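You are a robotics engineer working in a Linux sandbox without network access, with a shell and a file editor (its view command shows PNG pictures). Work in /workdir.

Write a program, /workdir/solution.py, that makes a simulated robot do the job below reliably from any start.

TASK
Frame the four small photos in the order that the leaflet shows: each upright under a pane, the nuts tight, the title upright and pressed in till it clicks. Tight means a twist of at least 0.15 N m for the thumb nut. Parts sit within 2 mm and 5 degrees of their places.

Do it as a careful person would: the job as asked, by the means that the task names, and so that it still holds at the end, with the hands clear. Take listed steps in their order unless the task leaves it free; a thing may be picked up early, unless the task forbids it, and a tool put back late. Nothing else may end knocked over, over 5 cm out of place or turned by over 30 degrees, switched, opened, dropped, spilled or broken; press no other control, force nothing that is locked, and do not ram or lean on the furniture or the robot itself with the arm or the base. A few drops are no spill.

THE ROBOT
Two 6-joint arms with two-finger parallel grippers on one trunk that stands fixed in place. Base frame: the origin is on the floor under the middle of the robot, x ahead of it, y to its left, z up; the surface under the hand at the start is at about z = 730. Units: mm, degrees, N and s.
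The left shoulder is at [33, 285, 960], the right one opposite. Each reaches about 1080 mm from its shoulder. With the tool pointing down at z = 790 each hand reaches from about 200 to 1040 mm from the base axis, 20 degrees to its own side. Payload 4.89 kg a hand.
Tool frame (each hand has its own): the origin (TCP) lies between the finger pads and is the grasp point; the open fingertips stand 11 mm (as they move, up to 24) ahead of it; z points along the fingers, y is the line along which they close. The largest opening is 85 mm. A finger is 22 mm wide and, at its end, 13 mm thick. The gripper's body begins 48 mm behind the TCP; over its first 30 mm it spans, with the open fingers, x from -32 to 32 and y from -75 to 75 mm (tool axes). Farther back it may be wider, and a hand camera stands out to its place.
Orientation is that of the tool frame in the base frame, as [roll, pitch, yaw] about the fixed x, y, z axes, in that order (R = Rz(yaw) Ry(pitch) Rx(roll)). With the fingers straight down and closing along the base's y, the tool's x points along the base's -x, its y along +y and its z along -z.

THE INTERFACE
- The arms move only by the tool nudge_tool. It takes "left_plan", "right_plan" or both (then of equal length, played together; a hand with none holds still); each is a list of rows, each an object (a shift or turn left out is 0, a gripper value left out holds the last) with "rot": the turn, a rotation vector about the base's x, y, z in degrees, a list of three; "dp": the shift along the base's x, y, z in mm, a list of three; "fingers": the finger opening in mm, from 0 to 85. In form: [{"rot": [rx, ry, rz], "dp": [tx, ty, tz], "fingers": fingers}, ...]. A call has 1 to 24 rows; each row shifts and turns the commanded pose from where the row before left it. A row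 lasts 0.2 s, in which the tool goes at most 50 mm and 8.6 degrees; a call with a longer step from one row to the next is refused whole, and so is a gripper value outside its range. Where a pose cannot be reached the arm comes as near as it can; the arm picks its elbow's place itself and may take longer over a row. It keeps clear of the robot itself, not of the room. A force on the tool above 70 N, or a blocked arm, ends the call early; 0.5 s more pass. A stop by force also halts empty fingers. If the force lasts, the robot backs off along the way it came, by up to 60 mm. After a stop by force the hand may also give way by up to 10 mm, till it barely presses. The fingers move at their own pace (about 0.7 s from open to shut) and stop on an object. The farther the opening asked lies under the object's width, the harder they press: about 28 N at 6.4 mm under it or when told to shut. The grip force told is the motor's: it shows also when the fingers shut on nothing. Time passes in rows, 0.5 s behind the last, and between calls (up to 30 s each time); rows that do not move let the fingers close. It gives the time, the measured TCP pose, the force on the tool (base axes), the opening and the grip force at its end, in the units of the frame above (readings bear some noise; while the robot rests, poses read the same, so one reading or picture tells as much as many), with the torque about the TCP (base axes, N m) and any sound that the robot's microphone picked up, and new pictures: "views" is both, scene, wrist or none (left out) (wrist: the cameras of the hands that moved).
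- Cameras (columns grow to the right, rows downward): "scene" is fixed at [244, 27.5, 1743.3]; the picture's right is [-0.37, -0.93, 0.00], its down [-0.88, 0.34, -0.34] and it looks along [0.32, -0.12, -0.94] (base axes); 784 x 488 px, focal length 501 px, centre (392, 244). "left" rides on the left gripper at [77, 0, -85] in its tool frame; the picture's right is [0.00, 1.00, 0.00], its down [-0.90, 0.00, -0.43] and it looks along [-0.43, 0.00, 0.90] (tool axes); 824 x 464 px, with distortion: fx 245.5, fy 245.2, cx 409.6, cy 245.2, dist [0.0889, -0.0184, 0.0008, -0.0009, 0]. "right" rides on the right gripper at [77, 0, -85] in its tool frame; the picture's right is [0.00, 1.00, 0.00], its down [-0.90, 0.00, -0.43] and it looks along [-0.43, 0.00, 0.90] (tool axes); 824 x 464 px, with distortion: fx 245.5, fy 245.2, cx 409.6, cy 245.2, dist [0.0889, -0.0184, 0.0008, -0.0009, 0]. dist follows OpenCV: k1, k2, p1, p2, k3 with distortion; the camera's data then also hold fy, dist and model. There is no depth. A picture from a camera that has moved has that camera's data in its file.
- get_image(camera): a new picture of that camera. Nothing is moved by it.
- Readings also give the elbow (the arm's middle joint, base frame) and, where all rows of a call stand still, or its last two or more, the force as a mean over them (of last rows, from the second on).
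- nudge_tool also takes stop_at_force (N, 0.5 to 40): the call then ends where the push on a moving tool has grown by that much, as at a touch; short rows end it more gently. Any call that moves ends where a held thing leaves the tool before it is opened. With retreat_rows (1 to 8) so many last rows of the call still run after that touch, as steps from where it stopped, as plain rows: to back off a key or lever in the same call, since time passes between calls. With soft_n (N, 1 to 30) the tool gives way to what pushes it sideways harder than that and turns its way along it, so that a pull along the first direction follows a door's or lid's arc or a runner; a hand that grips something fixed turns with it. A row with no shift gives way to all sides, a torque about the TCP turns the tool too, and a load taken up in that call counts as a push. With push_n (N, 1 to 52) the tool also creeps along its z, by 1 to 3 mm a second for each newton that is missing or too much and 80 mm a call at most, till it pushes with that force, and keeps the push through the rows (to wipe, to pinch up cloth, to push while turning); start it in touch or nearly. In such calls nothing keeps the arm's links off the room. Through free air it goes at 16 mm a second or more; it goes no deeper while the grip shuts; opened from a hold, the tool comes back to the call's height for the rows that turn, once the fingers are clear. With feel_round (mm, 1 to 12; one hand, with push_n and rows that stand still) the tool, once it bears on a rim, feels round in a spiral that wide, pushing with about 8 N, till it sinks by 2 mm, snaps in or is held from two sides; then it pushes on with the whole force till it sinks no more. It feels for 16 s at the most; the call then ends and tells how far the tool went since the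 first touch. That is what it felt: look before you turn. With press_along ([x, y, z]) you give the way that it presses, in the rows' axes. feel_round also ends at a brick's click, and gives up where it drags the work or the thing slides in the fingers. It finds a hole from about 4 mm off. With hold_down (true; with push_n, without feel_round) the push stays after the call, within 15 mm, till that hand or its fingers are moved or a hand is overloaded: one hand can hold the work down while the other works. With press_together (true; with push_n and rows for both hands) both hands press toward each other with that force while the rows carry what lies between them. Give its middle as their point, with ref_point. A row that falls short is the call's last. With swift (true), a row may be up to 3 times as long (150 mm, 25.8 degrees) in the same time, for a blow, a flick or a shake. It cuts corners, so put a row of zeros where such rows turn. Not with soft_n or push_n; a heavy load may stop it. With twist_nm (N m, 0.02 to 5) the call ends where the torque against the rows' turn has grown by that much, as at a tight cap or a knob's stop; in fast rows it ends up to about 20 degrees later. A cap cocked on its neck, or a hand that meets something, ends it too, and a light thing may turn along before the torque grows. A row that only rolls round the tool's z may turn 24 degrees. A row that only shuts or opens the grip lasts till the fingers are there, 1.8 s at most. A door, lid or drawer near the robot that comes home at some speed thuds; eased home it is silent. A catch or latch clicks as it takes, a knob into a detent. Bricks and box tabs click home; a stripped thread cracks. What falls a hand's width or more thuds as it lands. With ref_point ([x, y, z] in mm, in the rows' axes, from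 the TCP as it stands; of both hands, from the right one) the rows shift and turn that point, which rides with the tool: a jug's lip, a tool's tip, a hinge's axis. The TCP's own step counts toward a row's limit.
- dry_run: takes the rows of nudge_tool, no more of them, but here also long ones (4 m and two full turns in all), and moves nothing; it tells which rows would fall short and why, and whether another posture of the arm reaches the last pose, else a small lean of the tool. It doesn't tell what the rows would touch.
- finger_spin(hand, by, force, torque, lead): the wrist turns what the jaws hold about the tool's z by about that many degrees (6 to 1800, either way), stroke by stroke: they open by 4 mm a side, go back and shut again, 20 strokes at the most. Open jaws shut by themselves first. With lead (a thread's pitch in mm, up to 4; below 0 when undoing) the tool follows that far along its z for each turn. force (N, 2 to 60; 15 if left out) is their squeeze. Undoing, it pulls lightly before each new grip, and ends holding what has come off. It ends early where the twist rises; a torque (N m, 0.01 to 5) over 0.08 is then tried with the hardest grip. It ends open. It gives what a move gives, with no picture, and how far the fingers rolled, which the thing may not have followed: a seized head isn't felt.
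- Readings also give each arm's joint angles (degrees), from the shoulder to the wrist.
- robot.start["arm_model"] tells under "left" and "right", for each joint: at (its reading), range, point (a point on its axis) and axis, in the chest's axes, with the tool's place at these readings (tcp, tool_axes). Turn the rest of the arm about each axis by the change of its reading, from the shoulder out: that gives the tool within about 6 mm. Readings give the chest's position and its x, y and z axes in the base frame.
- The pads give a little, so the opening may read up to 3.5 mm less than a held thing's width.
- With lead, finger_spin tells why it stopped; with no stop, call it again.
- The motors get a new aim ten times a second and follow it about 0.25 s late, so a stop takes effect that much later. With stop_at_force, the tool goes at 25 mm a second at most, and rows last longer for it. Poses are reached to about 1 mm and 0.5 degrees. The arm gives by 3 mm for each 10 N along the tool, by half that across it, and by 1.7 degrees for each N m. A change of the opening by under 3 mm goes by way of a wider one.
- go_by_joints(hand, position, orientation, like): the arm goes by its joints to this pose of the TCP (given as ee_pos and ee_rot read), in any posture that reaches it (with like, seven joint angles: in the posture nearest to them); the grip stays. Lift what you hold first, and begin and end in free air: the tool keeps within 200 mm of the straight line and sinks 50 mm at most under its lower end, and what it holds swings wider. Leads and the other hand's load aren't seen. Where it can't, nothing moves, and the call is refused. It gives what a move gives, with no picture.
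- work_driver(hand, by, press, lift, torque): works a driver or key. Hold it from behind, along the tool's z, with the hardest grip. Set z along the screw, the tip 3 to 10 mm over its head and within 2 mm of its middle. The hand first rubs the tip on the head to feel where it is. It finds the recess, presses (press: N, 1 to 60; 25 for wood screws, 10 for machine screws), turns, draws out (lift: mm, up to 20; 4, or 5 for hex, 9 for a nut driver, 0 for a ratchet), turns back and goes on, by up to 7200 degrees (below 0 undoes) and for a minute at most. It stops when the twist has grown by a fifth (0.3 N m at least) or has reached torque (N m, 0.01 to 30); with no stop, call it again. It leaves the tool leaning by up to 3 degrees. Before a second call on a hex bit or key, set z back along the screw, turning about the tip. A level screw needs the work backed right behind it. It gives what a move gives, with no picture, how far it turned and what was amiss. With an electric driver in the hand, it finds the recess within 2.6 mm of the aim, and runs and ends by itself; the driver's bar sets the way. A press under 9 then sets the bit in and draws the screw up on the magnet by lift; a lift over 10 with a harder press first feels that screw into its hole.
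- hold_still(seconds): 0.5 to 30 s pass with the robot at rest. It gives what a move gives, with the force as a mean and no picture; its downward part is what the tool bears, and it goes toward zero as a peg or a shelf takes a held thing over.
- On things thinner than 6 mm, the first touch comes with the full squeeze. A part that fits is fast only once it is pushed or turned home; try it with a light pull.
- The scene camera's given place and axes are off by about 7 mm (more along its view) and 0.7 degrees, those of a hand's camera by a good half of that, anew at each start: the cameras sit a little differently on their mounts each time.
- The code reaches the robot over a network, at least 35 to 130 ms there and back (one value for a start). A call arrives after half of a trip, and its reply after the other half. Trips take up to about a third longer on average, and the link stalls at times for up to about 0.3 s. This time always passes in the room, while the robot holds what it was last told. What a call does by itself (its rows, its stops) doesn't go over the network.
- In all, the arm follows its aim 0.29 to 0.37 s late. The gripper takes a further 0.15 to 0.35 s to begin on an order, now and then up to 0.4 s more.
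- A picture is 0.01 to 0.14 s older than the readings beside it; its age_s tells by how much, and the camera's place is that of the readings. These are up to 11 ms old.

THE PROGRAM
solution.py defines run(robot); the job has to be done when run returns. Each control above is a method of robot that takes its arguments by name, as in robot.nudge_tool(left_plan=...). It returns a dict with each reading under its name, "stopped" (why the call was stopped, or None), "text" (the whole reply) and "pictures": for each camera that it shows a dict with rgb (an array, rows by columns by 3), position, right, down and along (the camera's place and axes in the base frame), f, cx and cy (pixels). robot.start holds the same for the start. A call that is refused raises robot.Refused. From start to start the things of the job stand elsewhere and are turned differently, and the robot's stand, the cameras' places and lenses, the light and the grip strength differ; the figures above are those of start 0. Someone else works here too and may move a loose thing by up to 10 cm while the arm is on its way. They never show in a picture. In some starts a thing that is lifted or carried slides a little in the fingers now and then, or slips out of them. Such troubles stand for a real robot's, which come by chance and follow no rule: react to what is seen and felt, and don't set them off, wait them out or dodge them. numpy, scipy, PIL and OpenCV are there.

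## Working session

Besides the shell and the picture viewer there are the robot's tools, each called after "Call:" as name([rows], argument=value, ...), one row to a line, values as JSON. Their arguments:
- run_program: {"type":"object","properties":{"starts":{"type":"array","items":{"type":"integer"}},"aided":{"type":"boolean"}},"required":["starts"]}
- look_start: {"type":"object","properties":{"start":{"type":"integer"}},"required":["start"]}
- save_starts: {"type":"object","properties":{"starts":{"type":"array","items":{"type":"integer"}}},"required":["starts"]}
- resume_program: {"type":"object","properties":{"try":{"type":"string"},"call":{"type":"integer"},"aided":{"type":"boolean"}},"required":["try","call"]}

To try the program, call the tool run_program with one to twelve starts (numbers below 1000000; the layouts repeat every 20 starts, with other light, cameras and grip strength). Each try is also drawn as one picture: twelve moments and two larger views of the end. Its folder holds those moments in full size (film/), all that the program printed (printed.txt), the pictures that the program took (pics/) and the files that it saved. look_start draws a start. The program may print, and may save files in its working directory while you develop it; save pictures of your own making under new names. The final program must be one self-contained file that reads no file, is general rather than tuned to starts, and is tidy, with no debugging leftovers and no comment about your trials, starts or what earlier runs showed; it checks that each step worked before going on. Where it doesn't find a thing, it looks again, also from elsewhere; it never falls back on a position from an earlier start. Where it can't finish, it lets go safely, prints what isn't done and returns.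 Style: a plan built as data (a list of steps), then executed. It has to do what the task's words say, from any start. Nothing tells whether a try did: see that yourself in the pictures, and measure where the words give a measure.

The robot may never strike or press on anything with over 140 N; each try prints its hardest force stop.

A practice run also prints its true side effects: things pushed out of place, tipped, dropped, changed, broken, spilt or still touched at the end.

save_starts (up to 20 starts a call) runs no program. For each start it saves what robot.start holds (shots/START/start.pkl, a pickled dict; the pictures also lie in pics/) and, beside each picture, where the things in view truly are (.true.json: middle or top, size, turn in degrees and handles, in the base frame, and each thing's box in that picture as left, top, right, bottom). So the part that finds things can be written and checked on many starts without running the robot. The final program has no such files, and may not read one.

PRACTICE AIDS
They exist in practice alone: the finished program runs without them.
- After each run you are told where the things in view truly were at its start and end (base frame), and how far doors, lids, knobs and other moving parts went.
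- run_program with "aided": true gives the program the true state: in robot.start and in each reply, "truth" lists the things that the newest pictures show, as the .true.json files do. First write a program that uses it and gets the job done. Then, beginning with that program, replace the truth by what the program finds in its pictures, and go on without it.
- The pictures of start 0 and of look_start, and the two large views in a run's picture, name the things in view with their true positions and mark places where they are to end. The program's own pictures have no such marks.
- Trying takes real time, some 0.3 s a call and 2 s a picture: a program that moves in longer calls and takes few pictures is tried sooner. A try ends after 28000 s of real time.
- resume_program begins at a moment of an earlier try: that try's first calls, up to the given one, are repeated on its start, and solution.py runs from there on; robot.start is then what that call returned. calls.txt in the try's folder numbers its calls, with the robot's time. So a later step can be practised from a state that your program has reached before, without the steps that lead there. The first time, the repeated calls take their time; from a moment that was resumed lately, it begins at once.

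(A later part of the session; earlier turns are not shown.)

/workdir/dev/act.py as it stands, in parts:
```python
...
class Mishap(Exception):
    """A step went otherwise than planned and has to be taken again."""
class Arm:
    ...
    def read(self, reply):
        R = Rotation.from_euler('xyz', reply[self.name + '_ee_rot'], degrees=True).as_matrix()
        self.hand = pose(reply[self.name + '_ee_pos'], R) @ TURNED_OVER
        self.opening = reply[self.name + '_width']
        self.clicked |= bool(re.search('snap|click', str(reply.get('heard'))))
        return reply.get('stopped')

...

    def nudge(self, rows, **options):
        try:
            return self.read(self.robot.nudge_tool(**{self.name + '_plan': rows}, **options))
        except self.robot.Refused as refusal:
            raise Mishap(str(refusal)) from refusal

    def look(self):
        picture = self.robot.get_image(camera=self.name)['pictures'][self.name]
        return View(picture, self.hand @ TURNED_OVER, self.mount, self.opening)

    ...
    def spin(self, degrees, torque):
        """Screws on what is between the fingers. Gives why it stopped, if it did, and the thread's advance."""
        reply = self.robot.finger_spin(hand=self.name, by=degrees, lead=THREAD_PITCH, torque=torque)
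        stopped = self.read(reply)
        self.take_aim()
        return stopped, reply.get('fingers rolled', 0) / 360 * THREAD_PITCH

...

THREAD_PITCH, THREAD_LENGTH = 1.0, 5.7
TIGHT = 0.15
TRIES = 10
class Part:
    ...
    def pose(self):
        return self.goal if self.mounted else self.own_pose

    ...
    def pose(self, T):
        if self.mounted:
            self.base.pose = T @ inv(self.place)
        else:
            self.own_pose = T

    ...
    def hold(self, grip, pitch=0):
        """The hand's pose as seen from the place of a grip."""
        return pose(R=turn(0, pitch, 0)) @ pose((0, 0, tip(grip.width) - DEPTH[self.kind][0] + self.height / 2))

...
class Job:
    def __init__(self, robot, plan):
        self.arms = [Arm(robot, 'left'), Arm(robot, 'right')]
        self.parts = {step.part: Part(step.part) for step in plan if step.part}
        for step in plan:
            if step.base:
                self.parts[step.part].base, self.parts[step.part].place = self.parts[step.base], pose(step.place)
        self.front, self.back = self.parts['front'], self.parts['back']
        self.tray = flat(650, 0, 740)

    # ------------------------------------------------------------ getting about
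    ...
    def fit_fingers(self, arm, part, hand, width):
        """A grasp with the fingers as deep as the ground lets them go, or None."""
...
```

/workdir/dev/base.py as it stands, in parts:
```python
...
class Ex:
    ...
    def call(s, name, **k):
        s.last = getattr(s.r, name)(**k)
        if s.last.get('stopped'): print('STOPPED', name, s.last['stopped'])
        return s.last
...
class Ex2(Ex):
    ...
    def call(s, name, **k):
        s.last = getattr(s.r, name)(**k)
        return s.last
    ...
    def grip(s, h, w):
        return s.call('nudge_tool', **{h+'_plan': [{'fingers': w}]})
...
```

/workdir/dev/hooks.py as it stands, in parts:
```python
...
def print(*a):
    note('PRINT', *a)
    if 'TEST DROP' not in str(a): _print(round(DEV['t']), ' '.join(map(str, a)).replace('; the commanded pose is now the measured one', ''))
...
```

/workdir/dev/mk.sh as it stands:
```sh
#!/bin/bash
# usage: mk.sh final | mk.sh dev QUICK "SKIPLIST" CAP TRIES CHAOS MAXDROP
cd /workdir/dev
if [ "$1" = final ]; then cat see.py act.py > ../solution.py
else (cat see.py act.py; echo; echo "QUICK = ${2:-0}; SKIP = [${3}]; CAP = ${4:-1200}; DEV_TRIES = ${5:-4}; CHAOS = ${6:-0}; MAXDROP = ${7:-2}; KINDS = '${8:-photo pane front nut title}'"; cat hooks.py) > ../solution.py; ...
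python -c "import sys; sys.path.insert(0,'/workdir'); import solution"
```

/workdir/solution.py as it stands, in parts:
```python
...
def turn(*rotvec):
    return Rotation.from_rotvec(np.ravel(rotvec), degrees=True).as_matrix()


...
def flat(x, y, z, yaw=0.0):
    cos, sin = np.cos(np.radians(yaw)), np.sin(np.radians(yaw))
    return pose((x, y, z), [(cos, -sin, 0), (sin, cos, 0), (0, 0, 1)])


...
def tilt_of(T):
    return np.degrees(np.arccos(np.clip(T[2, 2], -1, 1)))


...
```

```bash
cd /workdir/dev; sed -n 500,990p act.py
```

```text
            top = self.feel_height(arm, raised(T, 5))
            mount, T, _ = calibrate(views, front, raised(T, top - 5 - T[2, 3]), 0.1)
            self.tray = (T if abs(yaw_of(T)) < 90 else T @ HALF_TURN) @ pose(TRAY_FROM_FRONT)
        arm.mount, front.pose = mount, T
        return views[0]

    def touch(self, arm, T):
        """Sets the shut fingertips on the surface near T."""
        hand = flat(*T[:2, 3], T[2, 3] + tip(0))
        self.travel(arm, hand, opening=0)
        arm.move(raised(hand, 8), pace=4, guard=3) or arm.move(raised(hand, -8), pace=0.8, guard=3)

    def feel_height(self, arm, T):
        self.touch(arm, T)
        height = arm.hand[2, 3] - tip(0)
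        self.rise(arm, 85)
        return height

    def feel_for(self, pane):
        """Feels in the pockets near a pane's last place, where it is hard to see. Tells whether it is home."""
        if self.back.stale:
            self.locate(self.back)
        floors = [self.back.pose @ pose((*pocket, 1 + 4 * count)) for pocket, count in zip(POCKETS, self.back.layers)]
        for floor in sorted(floors, key=lambda floor: apart(floor, pane.pose)):
            if apart(floor, pane.pose) < 70:
                excess = self.feel_height(self.nearer_arm(floor), raised(floor, 4)) - floor[2, 3]
                if excess > 2:
                    pane.pose = pane.felt_at = raised(floor, pane.height / 2)
                    pane.lost = True
                    return apart(floor, pane.goal) < 1 and excess < pane.height + 1.1
        return False

    def survey(self, _):
        views = []
        for arm in self.arms:
            if self.front.lost:
                self.search(self.front)
            views += [self.learn_camera(arm), self.overlook(arm, 190, 250 * arm.side)]
        for part in sorted(self.parts.values(), key=lambda part: part.kind == 'nut'):
            found = part.lost and [f for view in views for f in self.sightings([self.unclutter(view, part)], part)]
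            if found:
                part.pose, part.lost = max(found, key=lambda f: f[0])[1], False

    # ------------------------------------------------------------ choosing grips and ways

    def grasps(self, arm, part):
        """The ways in which an arm can take a part up."""
        T, leaning = part.pose, tilt_of(part.pose) > 4
        if part.kind == 'nut' and not leaning:
            T = flat(*T[:3, 3])
        for grip, yaw in product(GRIPS[part.kind], part.turns()):
            G = T @ flat(grip.x, grip.y, 0, grip.yaw + yaw)
            plumb, roll = pitch_of(G[2, 0], G[2, 2]), np.degrees(np.arcsin(G[2, 1]))
            if abs(roll) > (12 if part.kind == 'nut' else 30):
                continue
            leans = {0, np.clip(-plumb, *PITCH_RANGE), -7, -14, -21, 12, 24} if leaning else (0, -7, -14, -21)
            skews = (0, np.clip(roll, -17, 17)) if abs(roll) > 2 and part.kind != 'nut' else (0,)
            for lean, skew in product(leans, skews):
                pitch = plumb + lean
                hand = G @ pose((0, 0, -grip.width / 2 * abs(np.radians(skew))), turn(-skew, 0, 0)) @ part.hold(grip, pitch)
                grasp = self.fit_fingers(arm, part, hand, grip.width)
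                if grasp:
                    direct = grip is GRIPS[part.kind][0] and max(abs(pitch), abs(skew)) < 2
                    cost = pitch_cost(lean) + pitch_cost(pitch) + abs(skew) / 2 + abs(grip.x + grip.y) / 3
                    yield grasp._replace(direct=direct and not (leaning and part.kind == 'nut'), cost=grasp.cost + cost)
                    if not leaning:
                        break

    def fit_fingers(self, arm, part, hand, width):
        """A grasp with the fingers as deep as the ground lets them go, or None."""
        if not arm.reaches(hand) or self.headroom(hand, HAND_CORNERS, part) < 10:
            return None
        wanted, least = DEPTH[part.kind]
        for opening in np.add(width, SPARE_OPENINGS):
            short, short_with_margin = (max(0, 0.4 - self.headroom(hand, fingertips(width, opening, margin), part))
                                        for margin in (1.2, 5))
            if wanted - short >= least:
                cost = 10 * short + 3 * min(short_with_margin, 10) + 200 / (opening - width)
                cost += abs(yaw_of(hand)) / 10 + apart(arm.aim, hand) / 100
                cost += 70 * sum(apart(hand, T) < 8 and tilt_of(inv(T) @ hand) < 4 for T in part.failed_hands)
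                return Grasp(hand @ pose((0, 0, short)), width, float(opening), False, cost)

    def placing(self, arm, part, held, goal):
        """The best hand pose that brings a part held in this way to its goal, or None."""
        hands = [T @ inv(held) for T in part.alike(goal)]
        hands = [hand for hand in hands if tilt_of(hand) < 4.5 and arm.reaches(hand)]
        return min(hands, key=lambda hand: abs(yaw_of(hand)), default=None)

    def route(self, part, goal):
        """The cheapest arm and grasp to take a part toward its goal; the grasp has no hand if there is none."""
        options = [(self.nearer_arm(part.pose), Grasp(None, 0, 0, False, 9999))]
        for arm in self.arms:
            for grasp in self.grasps(arm, part):
                there = self.placing(arm, part, inv(grasp.hand) @ part.pose, goal) if grasp.direct else None
                onward = 100 if there is None else abs(yaw_of(there)) / 8 + max(0, 20 - arm.spare_reach(there)) / 4
                options.append((arm, grasp._replace(cost=grasp.cost + onward)))
        return min(options, key=lambda option: option[1].cost)

    def resting_place(self, arm):
        """Where to set a held part down so that either hand can take it up afresh."""
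        part = arm.part
        if part is self.back:
            return flat(*(arm.hand @ arm.held)[:2, 3], self.tray[2, 3] + 9, yaw_of(arm.hand @ arm.held))
        if part is self.front:
            spots = [self.tray @ inv(pose(TRAY_FROM_FRONT)) @ flat(0, 0, 0, a) for a in (0, 180)]
        elif part.kind in ('photo', 'pane'):
            spots = [self.front.pose @ flat(7, y, 7, a) for y in (0, 72, -72) for a in (0, 180)]
        else:
            spots = [self.tray @ flat(x, y, part.height / 2, a)
                     for x in (-95, -60) for y in (0, 135, -135) for a in range(0, 360, 30)]
        pitch = pitch_of(-arm.held[0, 2], arm.held[2, 2])
        overturn = pose(R=turn(0, release_pitch(pitch) - pitch, 0))
        grip = GRIPS[part.kind][0]
        holds = [flat(0, 0, 0, grip.yaw + yaw) @ part.hold(grip) for yaw in (0, 180)]
        options = []
        for spot in spots:
            hand = spot @ inv(arm.held)
            hand = hand @ pose(arm.held[:3, 3]) @ overturn @ pose(-arm.held[:3, 3])
            if arm.reaches(hand) and self.headroom(hand, HAND_CORNERS, part) > 0:
                onward = any(other.reaches(spot @ hold) and self.placing(other, part, inv(hold), part.goal) is not None
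                             for other in self.arms for hold in holds)
                crowded = self.headroom(spot, footprint(part, 20), part) < -1.5
                cost = 300 * crowded + 100 * (not onward) + abs(yaw_of(hand)) / 10 + apart(spot, part.goal) / 100
                options.append((cost + max(0, 30 - arm.spare_reach(hand)), hand @ arm.held))
        if not options:
            raise Mishap(f'there is no place for the {part.name}')
        return min(options, key=lambda option: option[0])[1]

    # ------------------------------------------------------------ taking up and setting down

    def holding(self, arm):
        return arm.part is not None and -5 < arm.opening - arm.grasp.width < 4

    def check_hold(self, arm):
        if not self.holding(arm):
            raise Mishap(f'the {arm.part.name} is not in the fingers')

    def draw_out(self, part, goal):
        """Slides a hemmed-in part, under the shut fingertips, to where it can be gripped."""
        T, options = part.pose, []
        sunk = min(0, self.headroom(T, footprint(part, -1), part))
        for way in range(0, 360, 30):
            for distance in 5, 10, 16, 24, 34:
                shift = turn(0, 0, way)[:, 0] * distance
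                part.pose = shifted(T, np.r_[shift, 0, 0, 0])
                if self.headroom(part.pose, footprint(part, -1), part) < sunk - 2:
                    break
                options.append((self.route(part, goal)[1].cost - distance / 100, shift))
        part.pose = T
        if not options:
            raise Mishap(f'there is no way to grip the {part.name}')
        shift = min(options, key=lambda option: option[0])[1]
        arm = self.nearer_arm(T)
        self.touch(arm, shifted(T, np.r_[5 * shift[:2] / norm(shift), part.half_height(T), 0, 0, 0]))
        if arm.hand[2, 3] - tip(0) > T[2, 3] + part.half_height(T) + 2:
            raise Mishap(f'the fingertips do not get down to the {part.name}')
        arm.drag(shift, 2)
        self.rise(arm, 85)
        part.pose = shifted(T, np.r_[shift, 0, 0, 0])
        self.locate(self.front if self.front.mounted else part)

    def take(self, part, goal):
        """Closes the fingers on a part. Gives the arm that holds it."""
        for _ in range(6):
            if part.lost:
                self.search(part)
            arm, grasp = self.route(part, goal)
            if self.inspect(arm, part, 0 if grasp.hand is None else yaw_of(grasp.hand)):
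                chosen, grasp = self.route(part, goal)
                if grasp.hand is None:
                    self.draw_out(part, goal)
                elif chosen is arm:
                    break
        else:
            raise Mishap(f'the {part.name} could not be taken up')
        hand, part.felt_at = grasp.hand, None
        part.failed_hands.append(hand)
        self.travel(arm, hand)
        arm.fingers(grasp.opening)
        if arm.move(raised(hand, 10), pace=5, guard=6) or arm.move(hand, pace=2, guard=5):
            if arm.hand[2, 3] - hand[2, 3] > 2:
                raise Mishap(f'the fingers met something beside the {part.name}')
            arm.move(raised(arm.aim, 2))
        elif part.kind in ('pane', 'title'):
            for _ in range(4):
                if abs(arm.hand[2, 3] - hand[2, 3]) > 0.5:
                    arm.move(raised(hand, 1))
                    arm.move(hand)
        arm.fingers(grasp.width - 10)
        planned, found = inv(hand) @ part.pose, inv(arm.hand) @ part.pose
        pitch = pitch_of(found[0, 2], found[2, 2])
        yaw = 0 if part.kind == 'nut' else round(yaw_of(planned) / 90) * 90
        arm.part, arm.grasp = part, grasp
        arm.held = pose((found[0, 3], 0, found[2, 3]), turn(0, pitch, 0) @ turn(0, 0, yaw))
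        self.check_hold(arm)
        part.failed_hands.pop()
        return arm

    def lift(self, arm):
        """Lifts the held part; a card with an end under something is first slid out."""
        part = arm.part
        if part.kind in ('photo', 'pane'):
            ways = [turn(0, 0, way)[:, 0] for way in range(0, 360, 30)]
            for shift in [np.zeros(3)] + [way * distance for distance in range(6, 60, 6) for way in ways]:
                if self.headroom(part.pose @ pose(shift), footprint(part, -3), part) > -part.height - 2:
                    if shift.any():
                        shift = part.pose[:3, :3] @ shift * (1 + 6 / norm(shift))
                        arm.move(shifted(arm.aim, np.r_[shift + (0, 0, 1), 0, 0, 0]), pace=2, guard=6)
                    break
        arm.move(raised(arm.aim, 6), pace=3)
        self.rise(arm)
        self.check_hold(arm)

    def check_seat(self, arm, view):
        """Measures how the held part sits in the fingers. Tells whether that is fit for mounting it."""
        part = arm.part
        freedom = (9, 9, 3, 2, 12, 3) if part.kind != 'nut' else (9, 9, 1, 12, 12, 12)
        free, agreement, _ = fit([view], part, arm.hand @ arm.held, freedom, (10, 5, 2.5))
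        if agreement < 0.55:
            return True
        change = inv(arm.hand) @ free
        if tilt_of(inv(arm.held) @ change) > (9 if part.kind == 'nut' else 3.5) or norm((change - arm.held)[:3, 3]) > 3.5:
            arm.held = change
            return False
        change = inv(arm.hand) @ fit([view], part, arm.hand @ arm.held, LYING, (5, 2.5))[0]
        if part is self.front:
            arm.held = change
        elif abs(change[0, 3] - arm.held[0, 3]) > 1:
            arm.held[0, 3] = change[0, 3]
        return True

    def let_go(self, arm):
        arm.part.pose = arm.hand @ arm.held
        arm.fingers(min(arm.grasp.width + 7, arm.grasp.opening))
        arm.part = None
        self.rise(arm)

    def set_down(self, arm, spot):
        part = arm.part
        hand = spot @ inv(arm.held)
        self.swing(arm, hand)
        self.check_hold(arm)
        early = part.half_height(spot) - part.height / 2 + 12
        arm.move(raised(hand, early), pace=5, guard=5) or arm.move(raised(hand, -4), pace=1, guard=3)
        self.let_go(arm)
        if tilt_of(spot) < 60:
            part.pose = flat(*part.pose[:2, 3], spot[2, 3], yaw_of(part.pose))

    def swing(self, arm, hand):
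        """Carries the held part to above a hand pose; the long front is turned where it was taken up."""
        if arm.part is self.front and abs(wrap(yaw_of(hand) - yaw_of(arm.aim))) > 20:
            self.travel(arm, arm.aim)
            self.travel(arm, self.tray @ pose((-95, 0, 0)) @ pose(R=inv(self.tray)[:3, :3] @ hand[:3, :3]))
        self.travel(arm, hand)

    def recover(self):
        """Empties the hands after a mishap."""
        for arm in self.arms:
            part = arm.part
            if self.holding(arm):
                try:
                    self.rise(arm)
                    self.set_down(arm, self.resting_place(arm))
                except Mishap as mishap:
                    print(f'While setting the {part.name} down: {mishap}')
            if self.holding(arm):
                with suppress(Mishap):
                    arm.move(raised(arm.aim, -100), pace=3, guard=4)
            if arm.part is not None:
                self.let_go(arm)
                part.pose = flat(*part.pose[:2, 3], self.tray[2, 3] + part.height / 2, yaw_of(part.pose))
                part.lost = True
            self.rise(arm)

    def covers_back(self):
        outline_on_back = carry(inv(self.back.pose) @ self.front.pose, footprint(self.front))
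        return inside(outline_on_back, 0, SIZE['back']).any()

    def fetch(self, part):
        """Brings a part to above its place, by way of a resting place where one grip will not do.
        Gives the arm and the hand pose in which the part would be home; a nut on its thread is only gripped."""
        base = part.base
        for _ in range(5):
            covering = part is self.front and self.covers_back()
            if (base.lost or base.stale) and not covering:
                self.locate(base)
                self.bring_in_reach()
            arm = self.take(part, part.goal)
            if part.threaded and apart(part.pose, part.goal) < 6:
                return arm, None
            self.lift(arm)
            hand = self.placing(arm, part, arm.held, part.goal) if arm.grasp.direct and not covering else None
            if hand is not None:
                self.swing(arm, hand)
                self.check_hold(arm)
                view = arm.look()
                seated = self.check_seat(arm, view)
                if part is not self.front:
                    view.hide_part(part.kind, arm.hand @ arm.held)
                    self.track(view, base)
                hand = self.placing(arm, part, arm.held, part.goal)
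                if seated and not base.lost and hand is not None:
                    return arm, hand
            self.set_down(arm, self.resting_place(arm))
        raise Mishap(f'the {part.name} could not be brought to its place')

    def choose(self, part):
        """Panes are alike and so are nuts: the name goes to the loose one that is handiest."""
        if part.kind in ('pane', 'nut'):
            loose = [p for p in self.parts.values() if p.kind == part.kind and not p.mounted]
            best = min(loose, key=lambda p: 9000 if p.lost else self.route(p, part.goal)[1].cost)
            part.pose, part.lost, best.pose, best.lost = best.pose, best.lost, part.pose, part.lost

    def lower(self, arm, hand, entry, force, feel, slack):
        """Lowers the held part into its place, feeling for the way in if it stops on the rim."""
        aim = arm.settle(raised(hand, entry + 3), {'front': 0.15, 'title': 0.3}.get(arm.part.kind, 0.5))
        touched = arm.move(raised(aim, -entry - 13), pace=1, guard=force)
        self.check_hold(arm)
        if arm.hand[2, 3] - hand[2, 3] > slack:
            arm.push(force + 2, feel)
            self.check_hold(arm)
        if not touched or arm.hand[2, 3] - hand[2, 3] > slack:
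            raise Mishap(f'the {arm.part.name} does not go in')

    def confirm(self, arm, part):
        """Looks whether a part that has been let go sits in its place."""
        self.travel(arm, raised(arm.aim, 30), opening=85)
        view = arm.look()
        if part is not self.front:
            self.track(view, part.base)
        if part.base.lost:
            self.locate(part.base)
        T, agreement, _ = fit([view], part, part.goal, LYING, (5, 2.5))
        T, likeness = self.upright([view], part, T)
        turned = 0 if part.kind == 'nut' else abs(wrap(yaw_of(T) - yaw_of(part.goal)))
        if agreement < 0.5 or likeness < 0.5 or apart(T, part.goal) > 2 or turned > 3:
            raise Mishap(f'the {part.name} is not seen in its place')
        return T

    # ------------------------------------------------------------ the steps

    def bring_in_reach(self, back=None):
        """Moves the back board, as little as will do, till one arm or the other reaches every place on it."""
        def spare(T):
            places = [T @ flat(x, y, 80) for x, y in (*STUDS, *POCKETS, SLOT)]
            return min(max(arm.spare_reach(place) for arm in self.arms) for place in places)

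        if back is not None:
            self.locate(back)
        back = self.back
        if self.front.mounted or spare(back.pose) > 6:
            return
        border = grid(np.linspace(-71, 71, 25), np.linspace(-166, 166, 56), -7)
        options = []
        for x, y, a in product(range(-96, 1, 4), range(-40, 41, 5), range(-16, 17, 2)):
            spot = shifted(back.pose, np.array([x, y, 0, 0, 0, a]))
            if (margin := spare(spot)) > 7:
                options.append((np.hypot(x, y) + abs(a) + 3 * max(0, 18 - margin), spot))
        options.sort(key=lambda option: option[0])
        spot = next((spot for _, spot in options if self.headroom(spot, border, back) > 0), None)
        if spot is None:
            raise Mishap('there is no room to bring the back board within reach')
        arm = self.take(back, spot)
        self.lift(arm)
        self.set_down(arm, spot)
        self.locate(back)
        if spare(back.pose) < 6:
            raise Mishap('the back board is still out of reach')

    def lay_photo(self, photo):
        arm, hand = self.fetch(photo)
        self.lower(arm, hand, entry=11, force=5, feel=3, slack=2.5)
        self.let_go(arm)
        self.confirm(arm, photo)
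        photo.mount()

    def lay_pane(self, pane):
        if not (pane.lost and pane.pose is not None and self.feel_for(pane)):
            arm, hand = self.fetch(pane)
            self.lower(arm, hand, entry=4, force=5, feel=3, slack=1.5)
            self.let_go(arm)
            if not self.feel_for(pane):
                raise Mishap(f'the {pane.name} does not lie in its pocket')
        pane.mount()

    def lay_front(self, front):
        self.back.stale = True
        self.locate(front)
        astray = inv(front.goal) @ front.pose
        if norm(astray[:3, 3]) > 4 or tilt_of(astray) > 1.5 or abs(yaw_of(astray)) > 3:
            arm, hand = self.fetch(front)
            self.lower(arm, hand, entry=19, force=7, feel=3, slack=1.5)
            self.let_go(arm)
            front.pose = self.confirm(arm, front)
        self.back.pose = front.pose @ inv(front.place)
        front.mount()

    def screw_nut(self, nut):
        arm, hand = self.fetch(nut)
        if hand is not None:
            self.lower(arm, raised(hand, THREAD_LENGTH), entry=3.3, force=4, feel=2, slack=1.2)
            if arm.hand[2, 3] - hand[2, 3] < THREAD_LENGTH / 3:
                arm.held = arm.held @ TURNED_OVER
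                raise Mishap(f'the {nut.name} slides over the thread, so it is upside down')
        nut.pose, nut.threaded, arm.part = arm.hand @ arm.held, True, None
        ahead = nut.pose[2, 3] - nut.goal[2, 3]
        for _ in range(4):
            stopped, advance = arm.spin(1800, 0.25)
            if stopped:
                break
            ahead = max(ahead - advance, 0.7)
            arm.move(flat(*arm.aim[:2, 3], nut.goal[2, 3] + ahead - arm.held[2, 3], yaw_of(arm.aim)))
        self.locate(self.front)
        gap = self.feel_height(arm, raised(nut.goal, 9)) - nut.goal[2, 3] - nut.height / 2
        nut.pose, nut.threaded = raised(nut.goal, gap), gap < THREAD_LENGTH - 1
        twist = re.search(r'([\d.]+) N m', stopped or '')
        if gap > 1.2 or not ('torque asked' in (stopped or '') or twist and float(twist[1]) > 1.15 * TIGHT):
            raise Mishap(f'the {nut.name} is not tight')
        self.confirm(arm, nut)
        nut.mount()

    def press_title(self, title):
        """Presses the title in while holding it and, where that is not enough, with the fingertips."""
        for arm in self.arms:
            arm.clicked = False
        arm, hand = self.fetch(title)
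        self.lower(arm, hand, entry=5, force=4, feel=2, slack=4)
        if not arm.clicked:
            arm.push(10, 2)
        self.check_hold(arm)
        self.let_go(arm)
        self.confirm(arm, title)
        for y, force in (0, 15), (-20, 20), (20, 20), (0, 35):
            if not arm.clicked:
                self.touch(arm, title.goal @ pose((0, y, title.height / 2)))
                arm.push(force)
                self.rise(arm)
        if not arm.clicked:
            raise Mishap('the title does not click in')
        title.mount()

    def perform(self, step):
        """Takes a step, and takes it again after a mishap. Tells whether it is done."""
        part = self.parts.get(step.part)
        for attempt in range(TRIES):
            try:
                self.recover()
                if step.base and attempt:
                    part.base.stale = True
                elif step.base:
                    self.choose(part)
                step.action(self, part)
                return True
            except Mishap as mishap:
                print(f'{step.part or "survey"}: {mishap}')
        return False

    def withdraw(self):
        for _ in range(3):
            try:
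                self.recover()
                for arm in self.arms:
                    self.park(arm)
                return
            except Mishap as mishap:
                print(f'While withdrawing: {mishap}')


def make_plan():
    """The leaflet's steps: what is done, with which part, on which other, and where its middle ends."""
    return [Step(Job.survey, None, None, None),
            Step(Job.bring_in_reach, 'back', None, None),
            *[Step(Job.lay_photo, name, 'back', (*pocket, 3)) for name, pocket in zip(PHOTOS, POCKETS)],
            *[Step(Job.lay_pane, f'pane {i}', 'back', (*pocket, 7)) for i, pocket in enumerate(POCKETS, 1)],
            Step(Job.lay_front, 'front', 'back', (0, 0, 14)),
            *[Step(Job.screw_nut, f'nut {i}', 'front', (*stud, 10)) for i, stud in enumerate(STUDS, 1)],
            Step(Job.press_title, 'title', 'front', (*SLOT, 6))]


def run(robot):
    plan = make_plan()
    job = Job(robot, plan)
    for index, step in enumerate(plan):
        if not job.perform(step):
            print('Not done:', ', '.join(later.part for later in plan[index:] if later.part))
            break
    job.withdraw()
```

View /workdir/runs/024_start175/film.png

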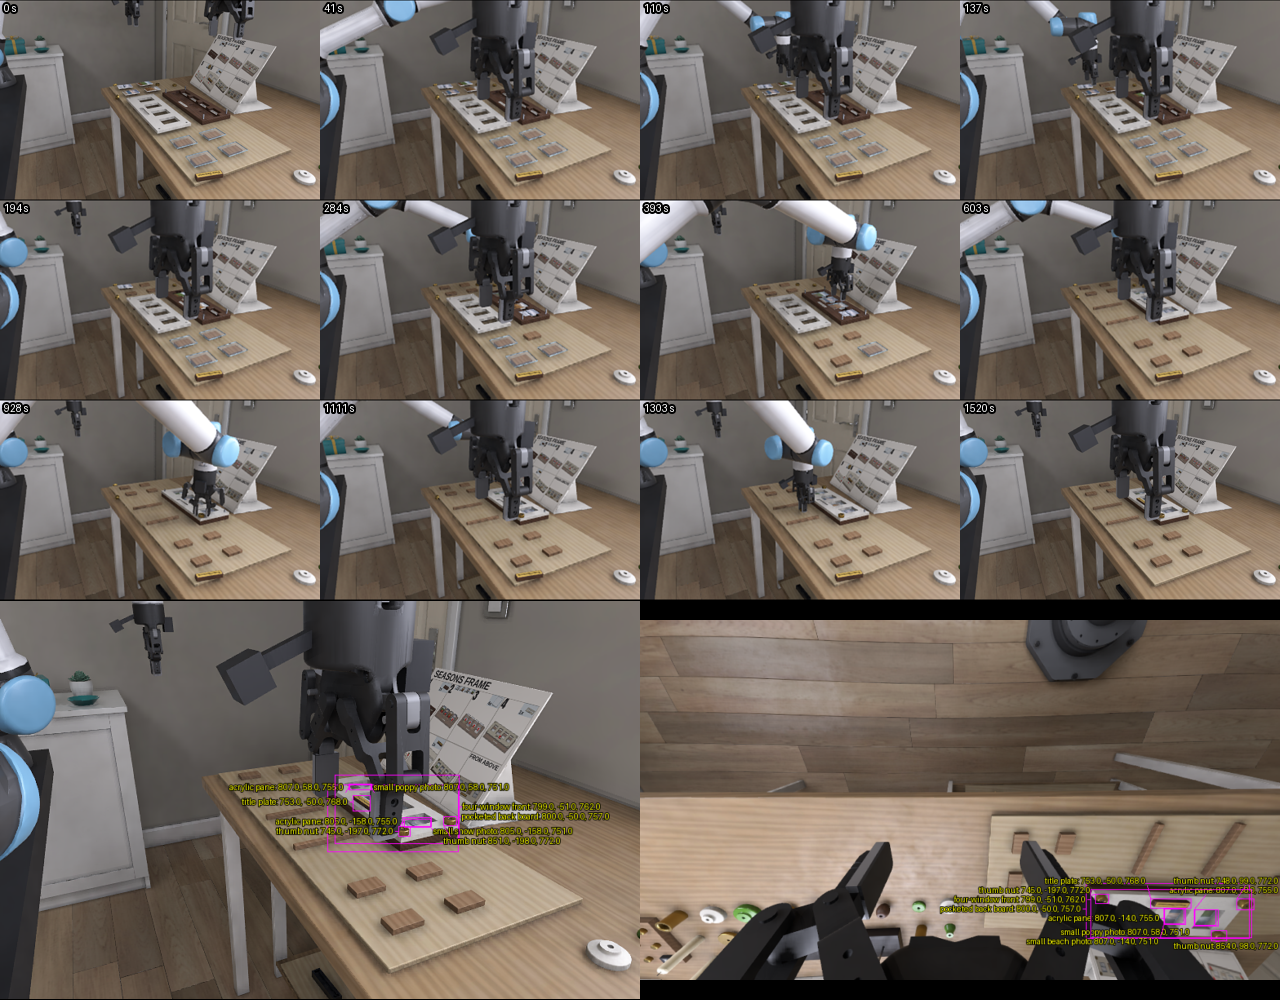

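```bash
cd /workdir/runs/024_start175; ls pics | tail -12; cat printed.txt | tail -20
```

```text
495_right.json
495_right.png
502_right.json
502_right.png
504_right.json
504_right.png
506_right.json
506_right.png
515_right.json
515_right.png
521_right.json
521_right.png
1520 end; drops 0 feels 7 cpu 81 pics 86
```

View /workdir/runs/024_start175/pics/521_right.png

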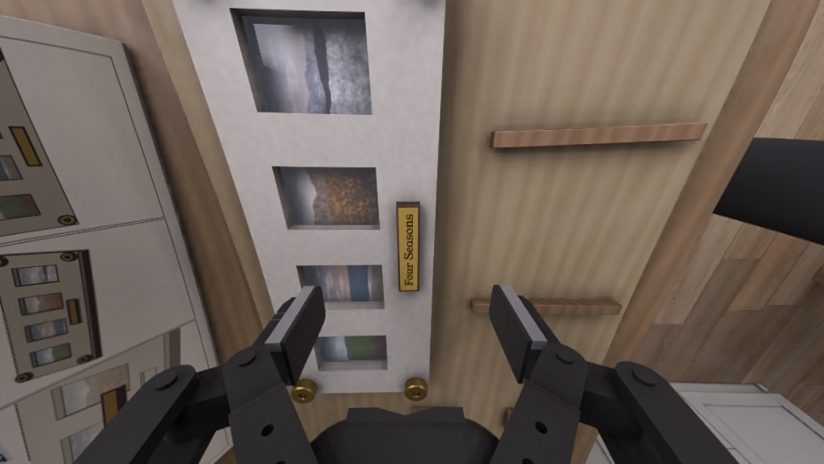

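```bash
cd /workdir/dev; cp act.py act_v5.py; cp see.py see_v5.py; cat hooks.py; awk 'length > 120 {print FILENAME": "FNR": "length}' see.py act.py
python - <<'E'
import ast,re
src=open('see.py').read()+open('act.py').read()
t=ast.parse(src)
names=set()
for n in ast.walk(t):
    if isinstance(n,(ast.FunctionDef,ast.ClassDef)): names.add(n.name)
    if isinstance(n,ast.Assign):
        for x in n.targets:
            for y in ast.walk(x):
                if isinstance(y,ast.Name): names.add(y.id)
                if isinstance(y,ast.Attribute): names.add(y.attr)
    if isinstance(n,(ast.Import,ast.ImportFrom)):
        for a in n.names: names.add(a.asname or a.name)
for nm in sorted(names):
    c=len(re.findall(r'\b'+re.escape(nm)+r'\b',src))
    if c<2: print('unused',nm)
E
```

```text
# ======== development hooks ========
import pickle, traceback, time, sys
np.set_printoptions(precision=1, suppress=True, linewidth=200)
DEV = dict(drops=[], truth=[], t=0, log=[], views=[], lines=[])
def note(*a):
    s = f"{DEV['t']:6.1f} " + ' '.join(str(round(float(x), 2)) if isinstance(x, (float, np.floating)) else str(x) for x in a)
    DEV['lines'].append(s)
_print = print
def print(*a):
    note('PRINT', *a)
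    if 'TEST DROP' not in str(a): _print(round(DEV['t']), ' '.join(map(str, a)).replace('; the commanded pose is now the measured one', ''))
def ps(T): return f'{T[:3,3]} y{yaw_of(T):.1f} t{tilt_of(T):.1f}'
class Spy:
    def __init__(s, r): s.r = r; s.start = r.start; s.Refused = r.Refused; s.n = 0
    def __getattr__(s, name):
        def f(**k):
            if DEV['t'] > CAP: raise TimeoutError('cap')
            drop = False
            if CHAOS and name == 'nudge_tool' and len(k) == 1 and 'job' in DEV:
                key, = k; arm = DEV['job'].arms[key[0] == 'r']; rows = k[key]
                if arm.part is not None and arm.part.kind in KINDS and len(rows) > 1 and DEV['drops'].count(arm.part.name) < MAXDROP and RNG.random() < CHAOS * min(len(rows), 10) / 16 and rows[0].get('dp', [0, 0, 0])[2] > -1:
                    i = int(len(rows) * RNG.random() ** 0.6); rows = [dict(r) for r in rows[:i + 3]]
                    rows[i]['fingers'] = min(85, arm.grasp.width + 6); k[key] = rows; drop = True
                    DEV['drops'].append(arm.part.name)
            rep = getattr(s.r, name)(**k); s.n += 1
            if drop:
                rep = dict(s.r.nudge_tool(**{key: [{'fingers': arm.grasp.width + 8}]})); rep['stopped'] = 'TEST DROP'; s.n += 1
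            if 't' in rep: DEV['t'] = rep['t']
            if name == 'get_image' and rep.get('truth'): DEV['truth'] = rep['truth']
            if name != 'get_image':
                h = k.get('hand') or ('left' if 'left_plan' in k else 'right')
                rows = k.get(h + '_plan', [])
                d = np.sum([r.get('dp', [0, 0, 0]) for r in rows], 0) if rows else ''
                o = {a: b for a, b in k.items() if not a.endswith('plan')}
                note('      .', s.n, h[0], name[:6], len(rows), d, [r['fingers'] for r in rows if 'fingers' in r], o or '', '->', np.array(rep[h+'_ee_pos']), np.array(rep[h+'_ee_rot']), 'F', np.array(rep[h+'_wrist_force']), 'w', rep[h+'_width'],
                     (rep.get('stopped') or '')[:(12 if 'as was asked' in (rep.get('stopped') or '') else 300)], 'HEARD ' + str(rep['heard']) if rep.get('heard') else '', rep.get('fingers rolled', ''))
            return rep
        return f
def true_err(kind, T):
    ts = [t for t in DEV['truth'] if kind in t['name'] and 'parts board' not in t['name']]
    if not ts: return ''
    t = min(ts, key=lambda t: norm(np.array(t['centre']) - T[:3, 3])); c = np.array(t['centre'])
    if kind == 'back': c[2] -= 9.5
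    return f"err {T[:3,3]-c} yaw {wrap(yaw_of(T)-t['yaw']-90):.1f} truetilt {t['tilt']}"
def wrapm(cls, name, after):
    f = getattr(cls, name)
    def g(*a, **k):
        r = f(*a, **k); after(r, *a, **k); return r
    setattr(cls, name, g)
def _look(r, arm):
    DEV['views'].append(dict(h=arm.name, hand=arm.hand.copy(), mount=arm.mount.copy(), opening=arm.opening, held=None if arm.part is None else (arm.part.name, arm.held.copy()), truth=DEV['truth'], t=DEV['t'], layers=list(DEV['job'].back.layers), known={p.name: (p.pose, p.lost, p.mounted) for p in DEV['job'].parts.values()}, tray=DEV['job'].tray, focal=r.focal, centre=r.centre, dist=r.dist))
    note('    look', len(DEV['views']) - 1)
wrapm(Arm, 'look', _look)
_fit = fit
def fit(views, part, guess, *a):
    r = _fit(views, part, guess, *a); kind = part.kind
    who = sys._getframe(1).f_code.co_name
    if who in ('track', 'confirm', 'check_seat', 'grounded', 'inspect'):
        note('    fit', who, kind, ps(r[0]), 'moved', (r[0] - guess)[:3, 3], 'agree', r[1], 'sight', r[2], true_err(kind, r[0]))
    return r
_fit_nut = fit_nut
def fit_nut(*a):
    r = _fit_nut(*a); note('    fit_nut', ps(r[0]), r[1], r[2], true_err('nut', r[0])); return r
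_cal = calibrate
def calibrate(*a):
    r = _cal(*a); note('  calibrate', (r[0] - MOUNT)[:3, 3], ps(r[1]), r[2], true_err('front', r[1])); return r
wrapm(Job, 'inspect', lambda r, j, arm, part, yaw: note('  inspect', part.name, arm.name, r, ps(part.pose)))
wrapm(Job, 'search', lambda r, j, part: note('  search', part.name, ps(part.pose), true_err(part.kind, part.pose)))
wrapm(Job, 'take', lambda r, j, part, goal: note('  took', part.name, r.name, 'held', ps(r.held), 'direct', r.grasp.direct, 'cost', r.grasp.cost))
wrapm(Job, 'check_seat', lambda r, j, arm, v: note('  seat', r, ps(arm.held)))
wrapm(Job, 'set_down', lambda r, j, arm, spot: note('  set down', ps(spot)))
wrapm(Job, 'fetch', lambda r, j, step: note('  fetched; home hand', r[1] is not None and ps(r[1])))
wrapm(Job, 'feel_height', lambda r, j, arm, T: note('  felt', r, 'at', ps(T)))
wrapm(Job, 'draw_out', lambda r, j, part, goal: print('drew out', part.name, ps(part.pose)))
_push = Arm.push
def push(arm, force, feel=None):
    DEV.setdefault('feels', []).append(arm.part.name if arm.part else '-'); return _push(arm, force, feel)
Arm.push = push
_perform = Job.perform
def perform(j, step):
    note('STEP', step.part); DEV['job'] = j
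    if step.part in SKIP: return True
    r = _perform(j, step)
    if step.part is None:
        for p in j.parts.values(): note('  survey', p.name, 'LOST' if p.lost else ps(p.pose) + ' ' + true_err(p.kind, p.pose))
    return r
Job.perform = perform
class Quick(Exception): pass
if QUICK:
    _screw = Job.screw_nut
    def screw_nut(j, nut):
        try: _screw(j, nut)
        except Quick:
            nut.mount(); j.recover(); j.locate(j.front)
    Job.screw_nut = screw_nut
    _spin = Arm.spin
    def spin(arm, degrees, torque):
        _spin(arm, 100, torque); raise Quick
    Arm.spin = spin
_run = run
def run(robot):
    t0 = time.process_time()
    global RNG
    RNG = np.random.default_rng(int(abs(np.sum(robot.start['left_joint angles'])) * 10 + robot.start['pictures']['left']['rgb'].sum()))
    try:
        _run(Spy(robot))
    except TimeoutError:
        print('TIME CAP')
    except Exception:
        print(traceback.format_exc())
    print('end; drops', len(DEV['drops']), 'feels', len(DEV.get('feels', [])), 'cpu', round(time.process_time() - t0), 'pics', len(DEV['views']))
    open('notes.txt', 'w').write('\n'.join(DEV['lines']) + '\n')
    pickle.dump(DEV['views'], open('views.pkl', 'wb'))

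TRIES = DEV_TRIES
act.py: 559: 124
act.py: 721: 122
unused run
```

```bash
cd /workdir/dev; python - <<'E'
s=open('act.py').read()
def rep(a,b):
    global s
    assert s.count(a)==1,(a,s.count(a))
    s=s.replace(a,b)
rep('''    def nudge(self, rows, **options):
        try:
            return self.read(self.robot.nudge_tool(**{self.name + '_plan': rows}, **options))
        except self.robot.Refused as refusal:
            raise Mishap(str(refusal)) from refusal

    def look(self):
        picture = self.robot.get_image(camera=self.name)['pictures'][self.name]
''','''    def call(self, control, **arguments):
        try:
            return control(**arguments)
        except self.robot.Refused as refusal:
            raise Mishap(str(refusal)) from refusal

    def nudge(self, rows, **options):
        return self.read(self.call(self.robot.nudge_tool, **{self.name + '_plan': rows}, **options))

    def look(self):
        picture = self.call(self.robot.get_image, camera=self.name)['pictures'][self.name]
''')
rep('''reply = self.robot.finger_spin(hand=self.name, by=degrees, lead=THREAD_PITCH, torque=torque)''',
    '''reply = self.call(self.robot.finger_spin, hand=self.name, by=degrees, lead=THREAD_PITCH, torque=torque)''')
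rep('''                hand = G @ pose((0, 0, -grip.width / 2 * abs(np.radians(skew))), turn(-skew, 0, 0)) @ part.hold(grip, pitch)
                grasp = self.fit_fingers(arm, part, hand, grip.width)
''','''                skewed = G @ pose((0, 0, -grip.width / 2 * abs(np.radians(skew))), turn(-skew, 0, 0))
                grasp = self.fit_fingers(arm, part, skewed @ part.hold(grip, pitch), grip.width)
''')
rep('''        if tilt_of(inv(arm.held) @ change) > (9 if part.kind == 'nut' else 3.5) or norm((change - arm.held)[:3, 3]) > 3.5:
''','''        tilt, shift = tilt_of(inv(arm.held) @ change), norm((change - arm.held)[:3, 3])
        if tilt > (9 if part.kind == 'nut' else 3.5) or shift > 3.5:
''')
rep('''        self.tray = flat(650, 0, 740)
''','''        self.tray = WORKSPACE
''')
rep('''THREAD_PITCH, THREAD_LENGTH = 1.0, 5.7
''','''# The middle of the arms' reach on the table, round which the parts board is first looked for.
WORKSPACE = flat(650, 0, 740)

THREAD_PITCH, THREAD_LENGTH = 1.0, 5.7
''')
rep('''            except Mishap as mishap:
                print(f'{step.part or "survey"}: {mishap}')
''','''            except (Mishap, ValueError, cv2.error) as mishap:
                print(f'{step.part or "survey"}: {mishap}')
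''')
open('act.py','w').write(s)
E
./mk.sh final; wc -l ../solution.py; tail -5 ../solution.py
```

```text
1454 ../solution.py
    for index, step in enumerate(plan):
        if not job.perform(step):
            print('Not done:', ', '.join(later.part for later in plan[index:] if later.part))
            break
    job.withdraw()
```

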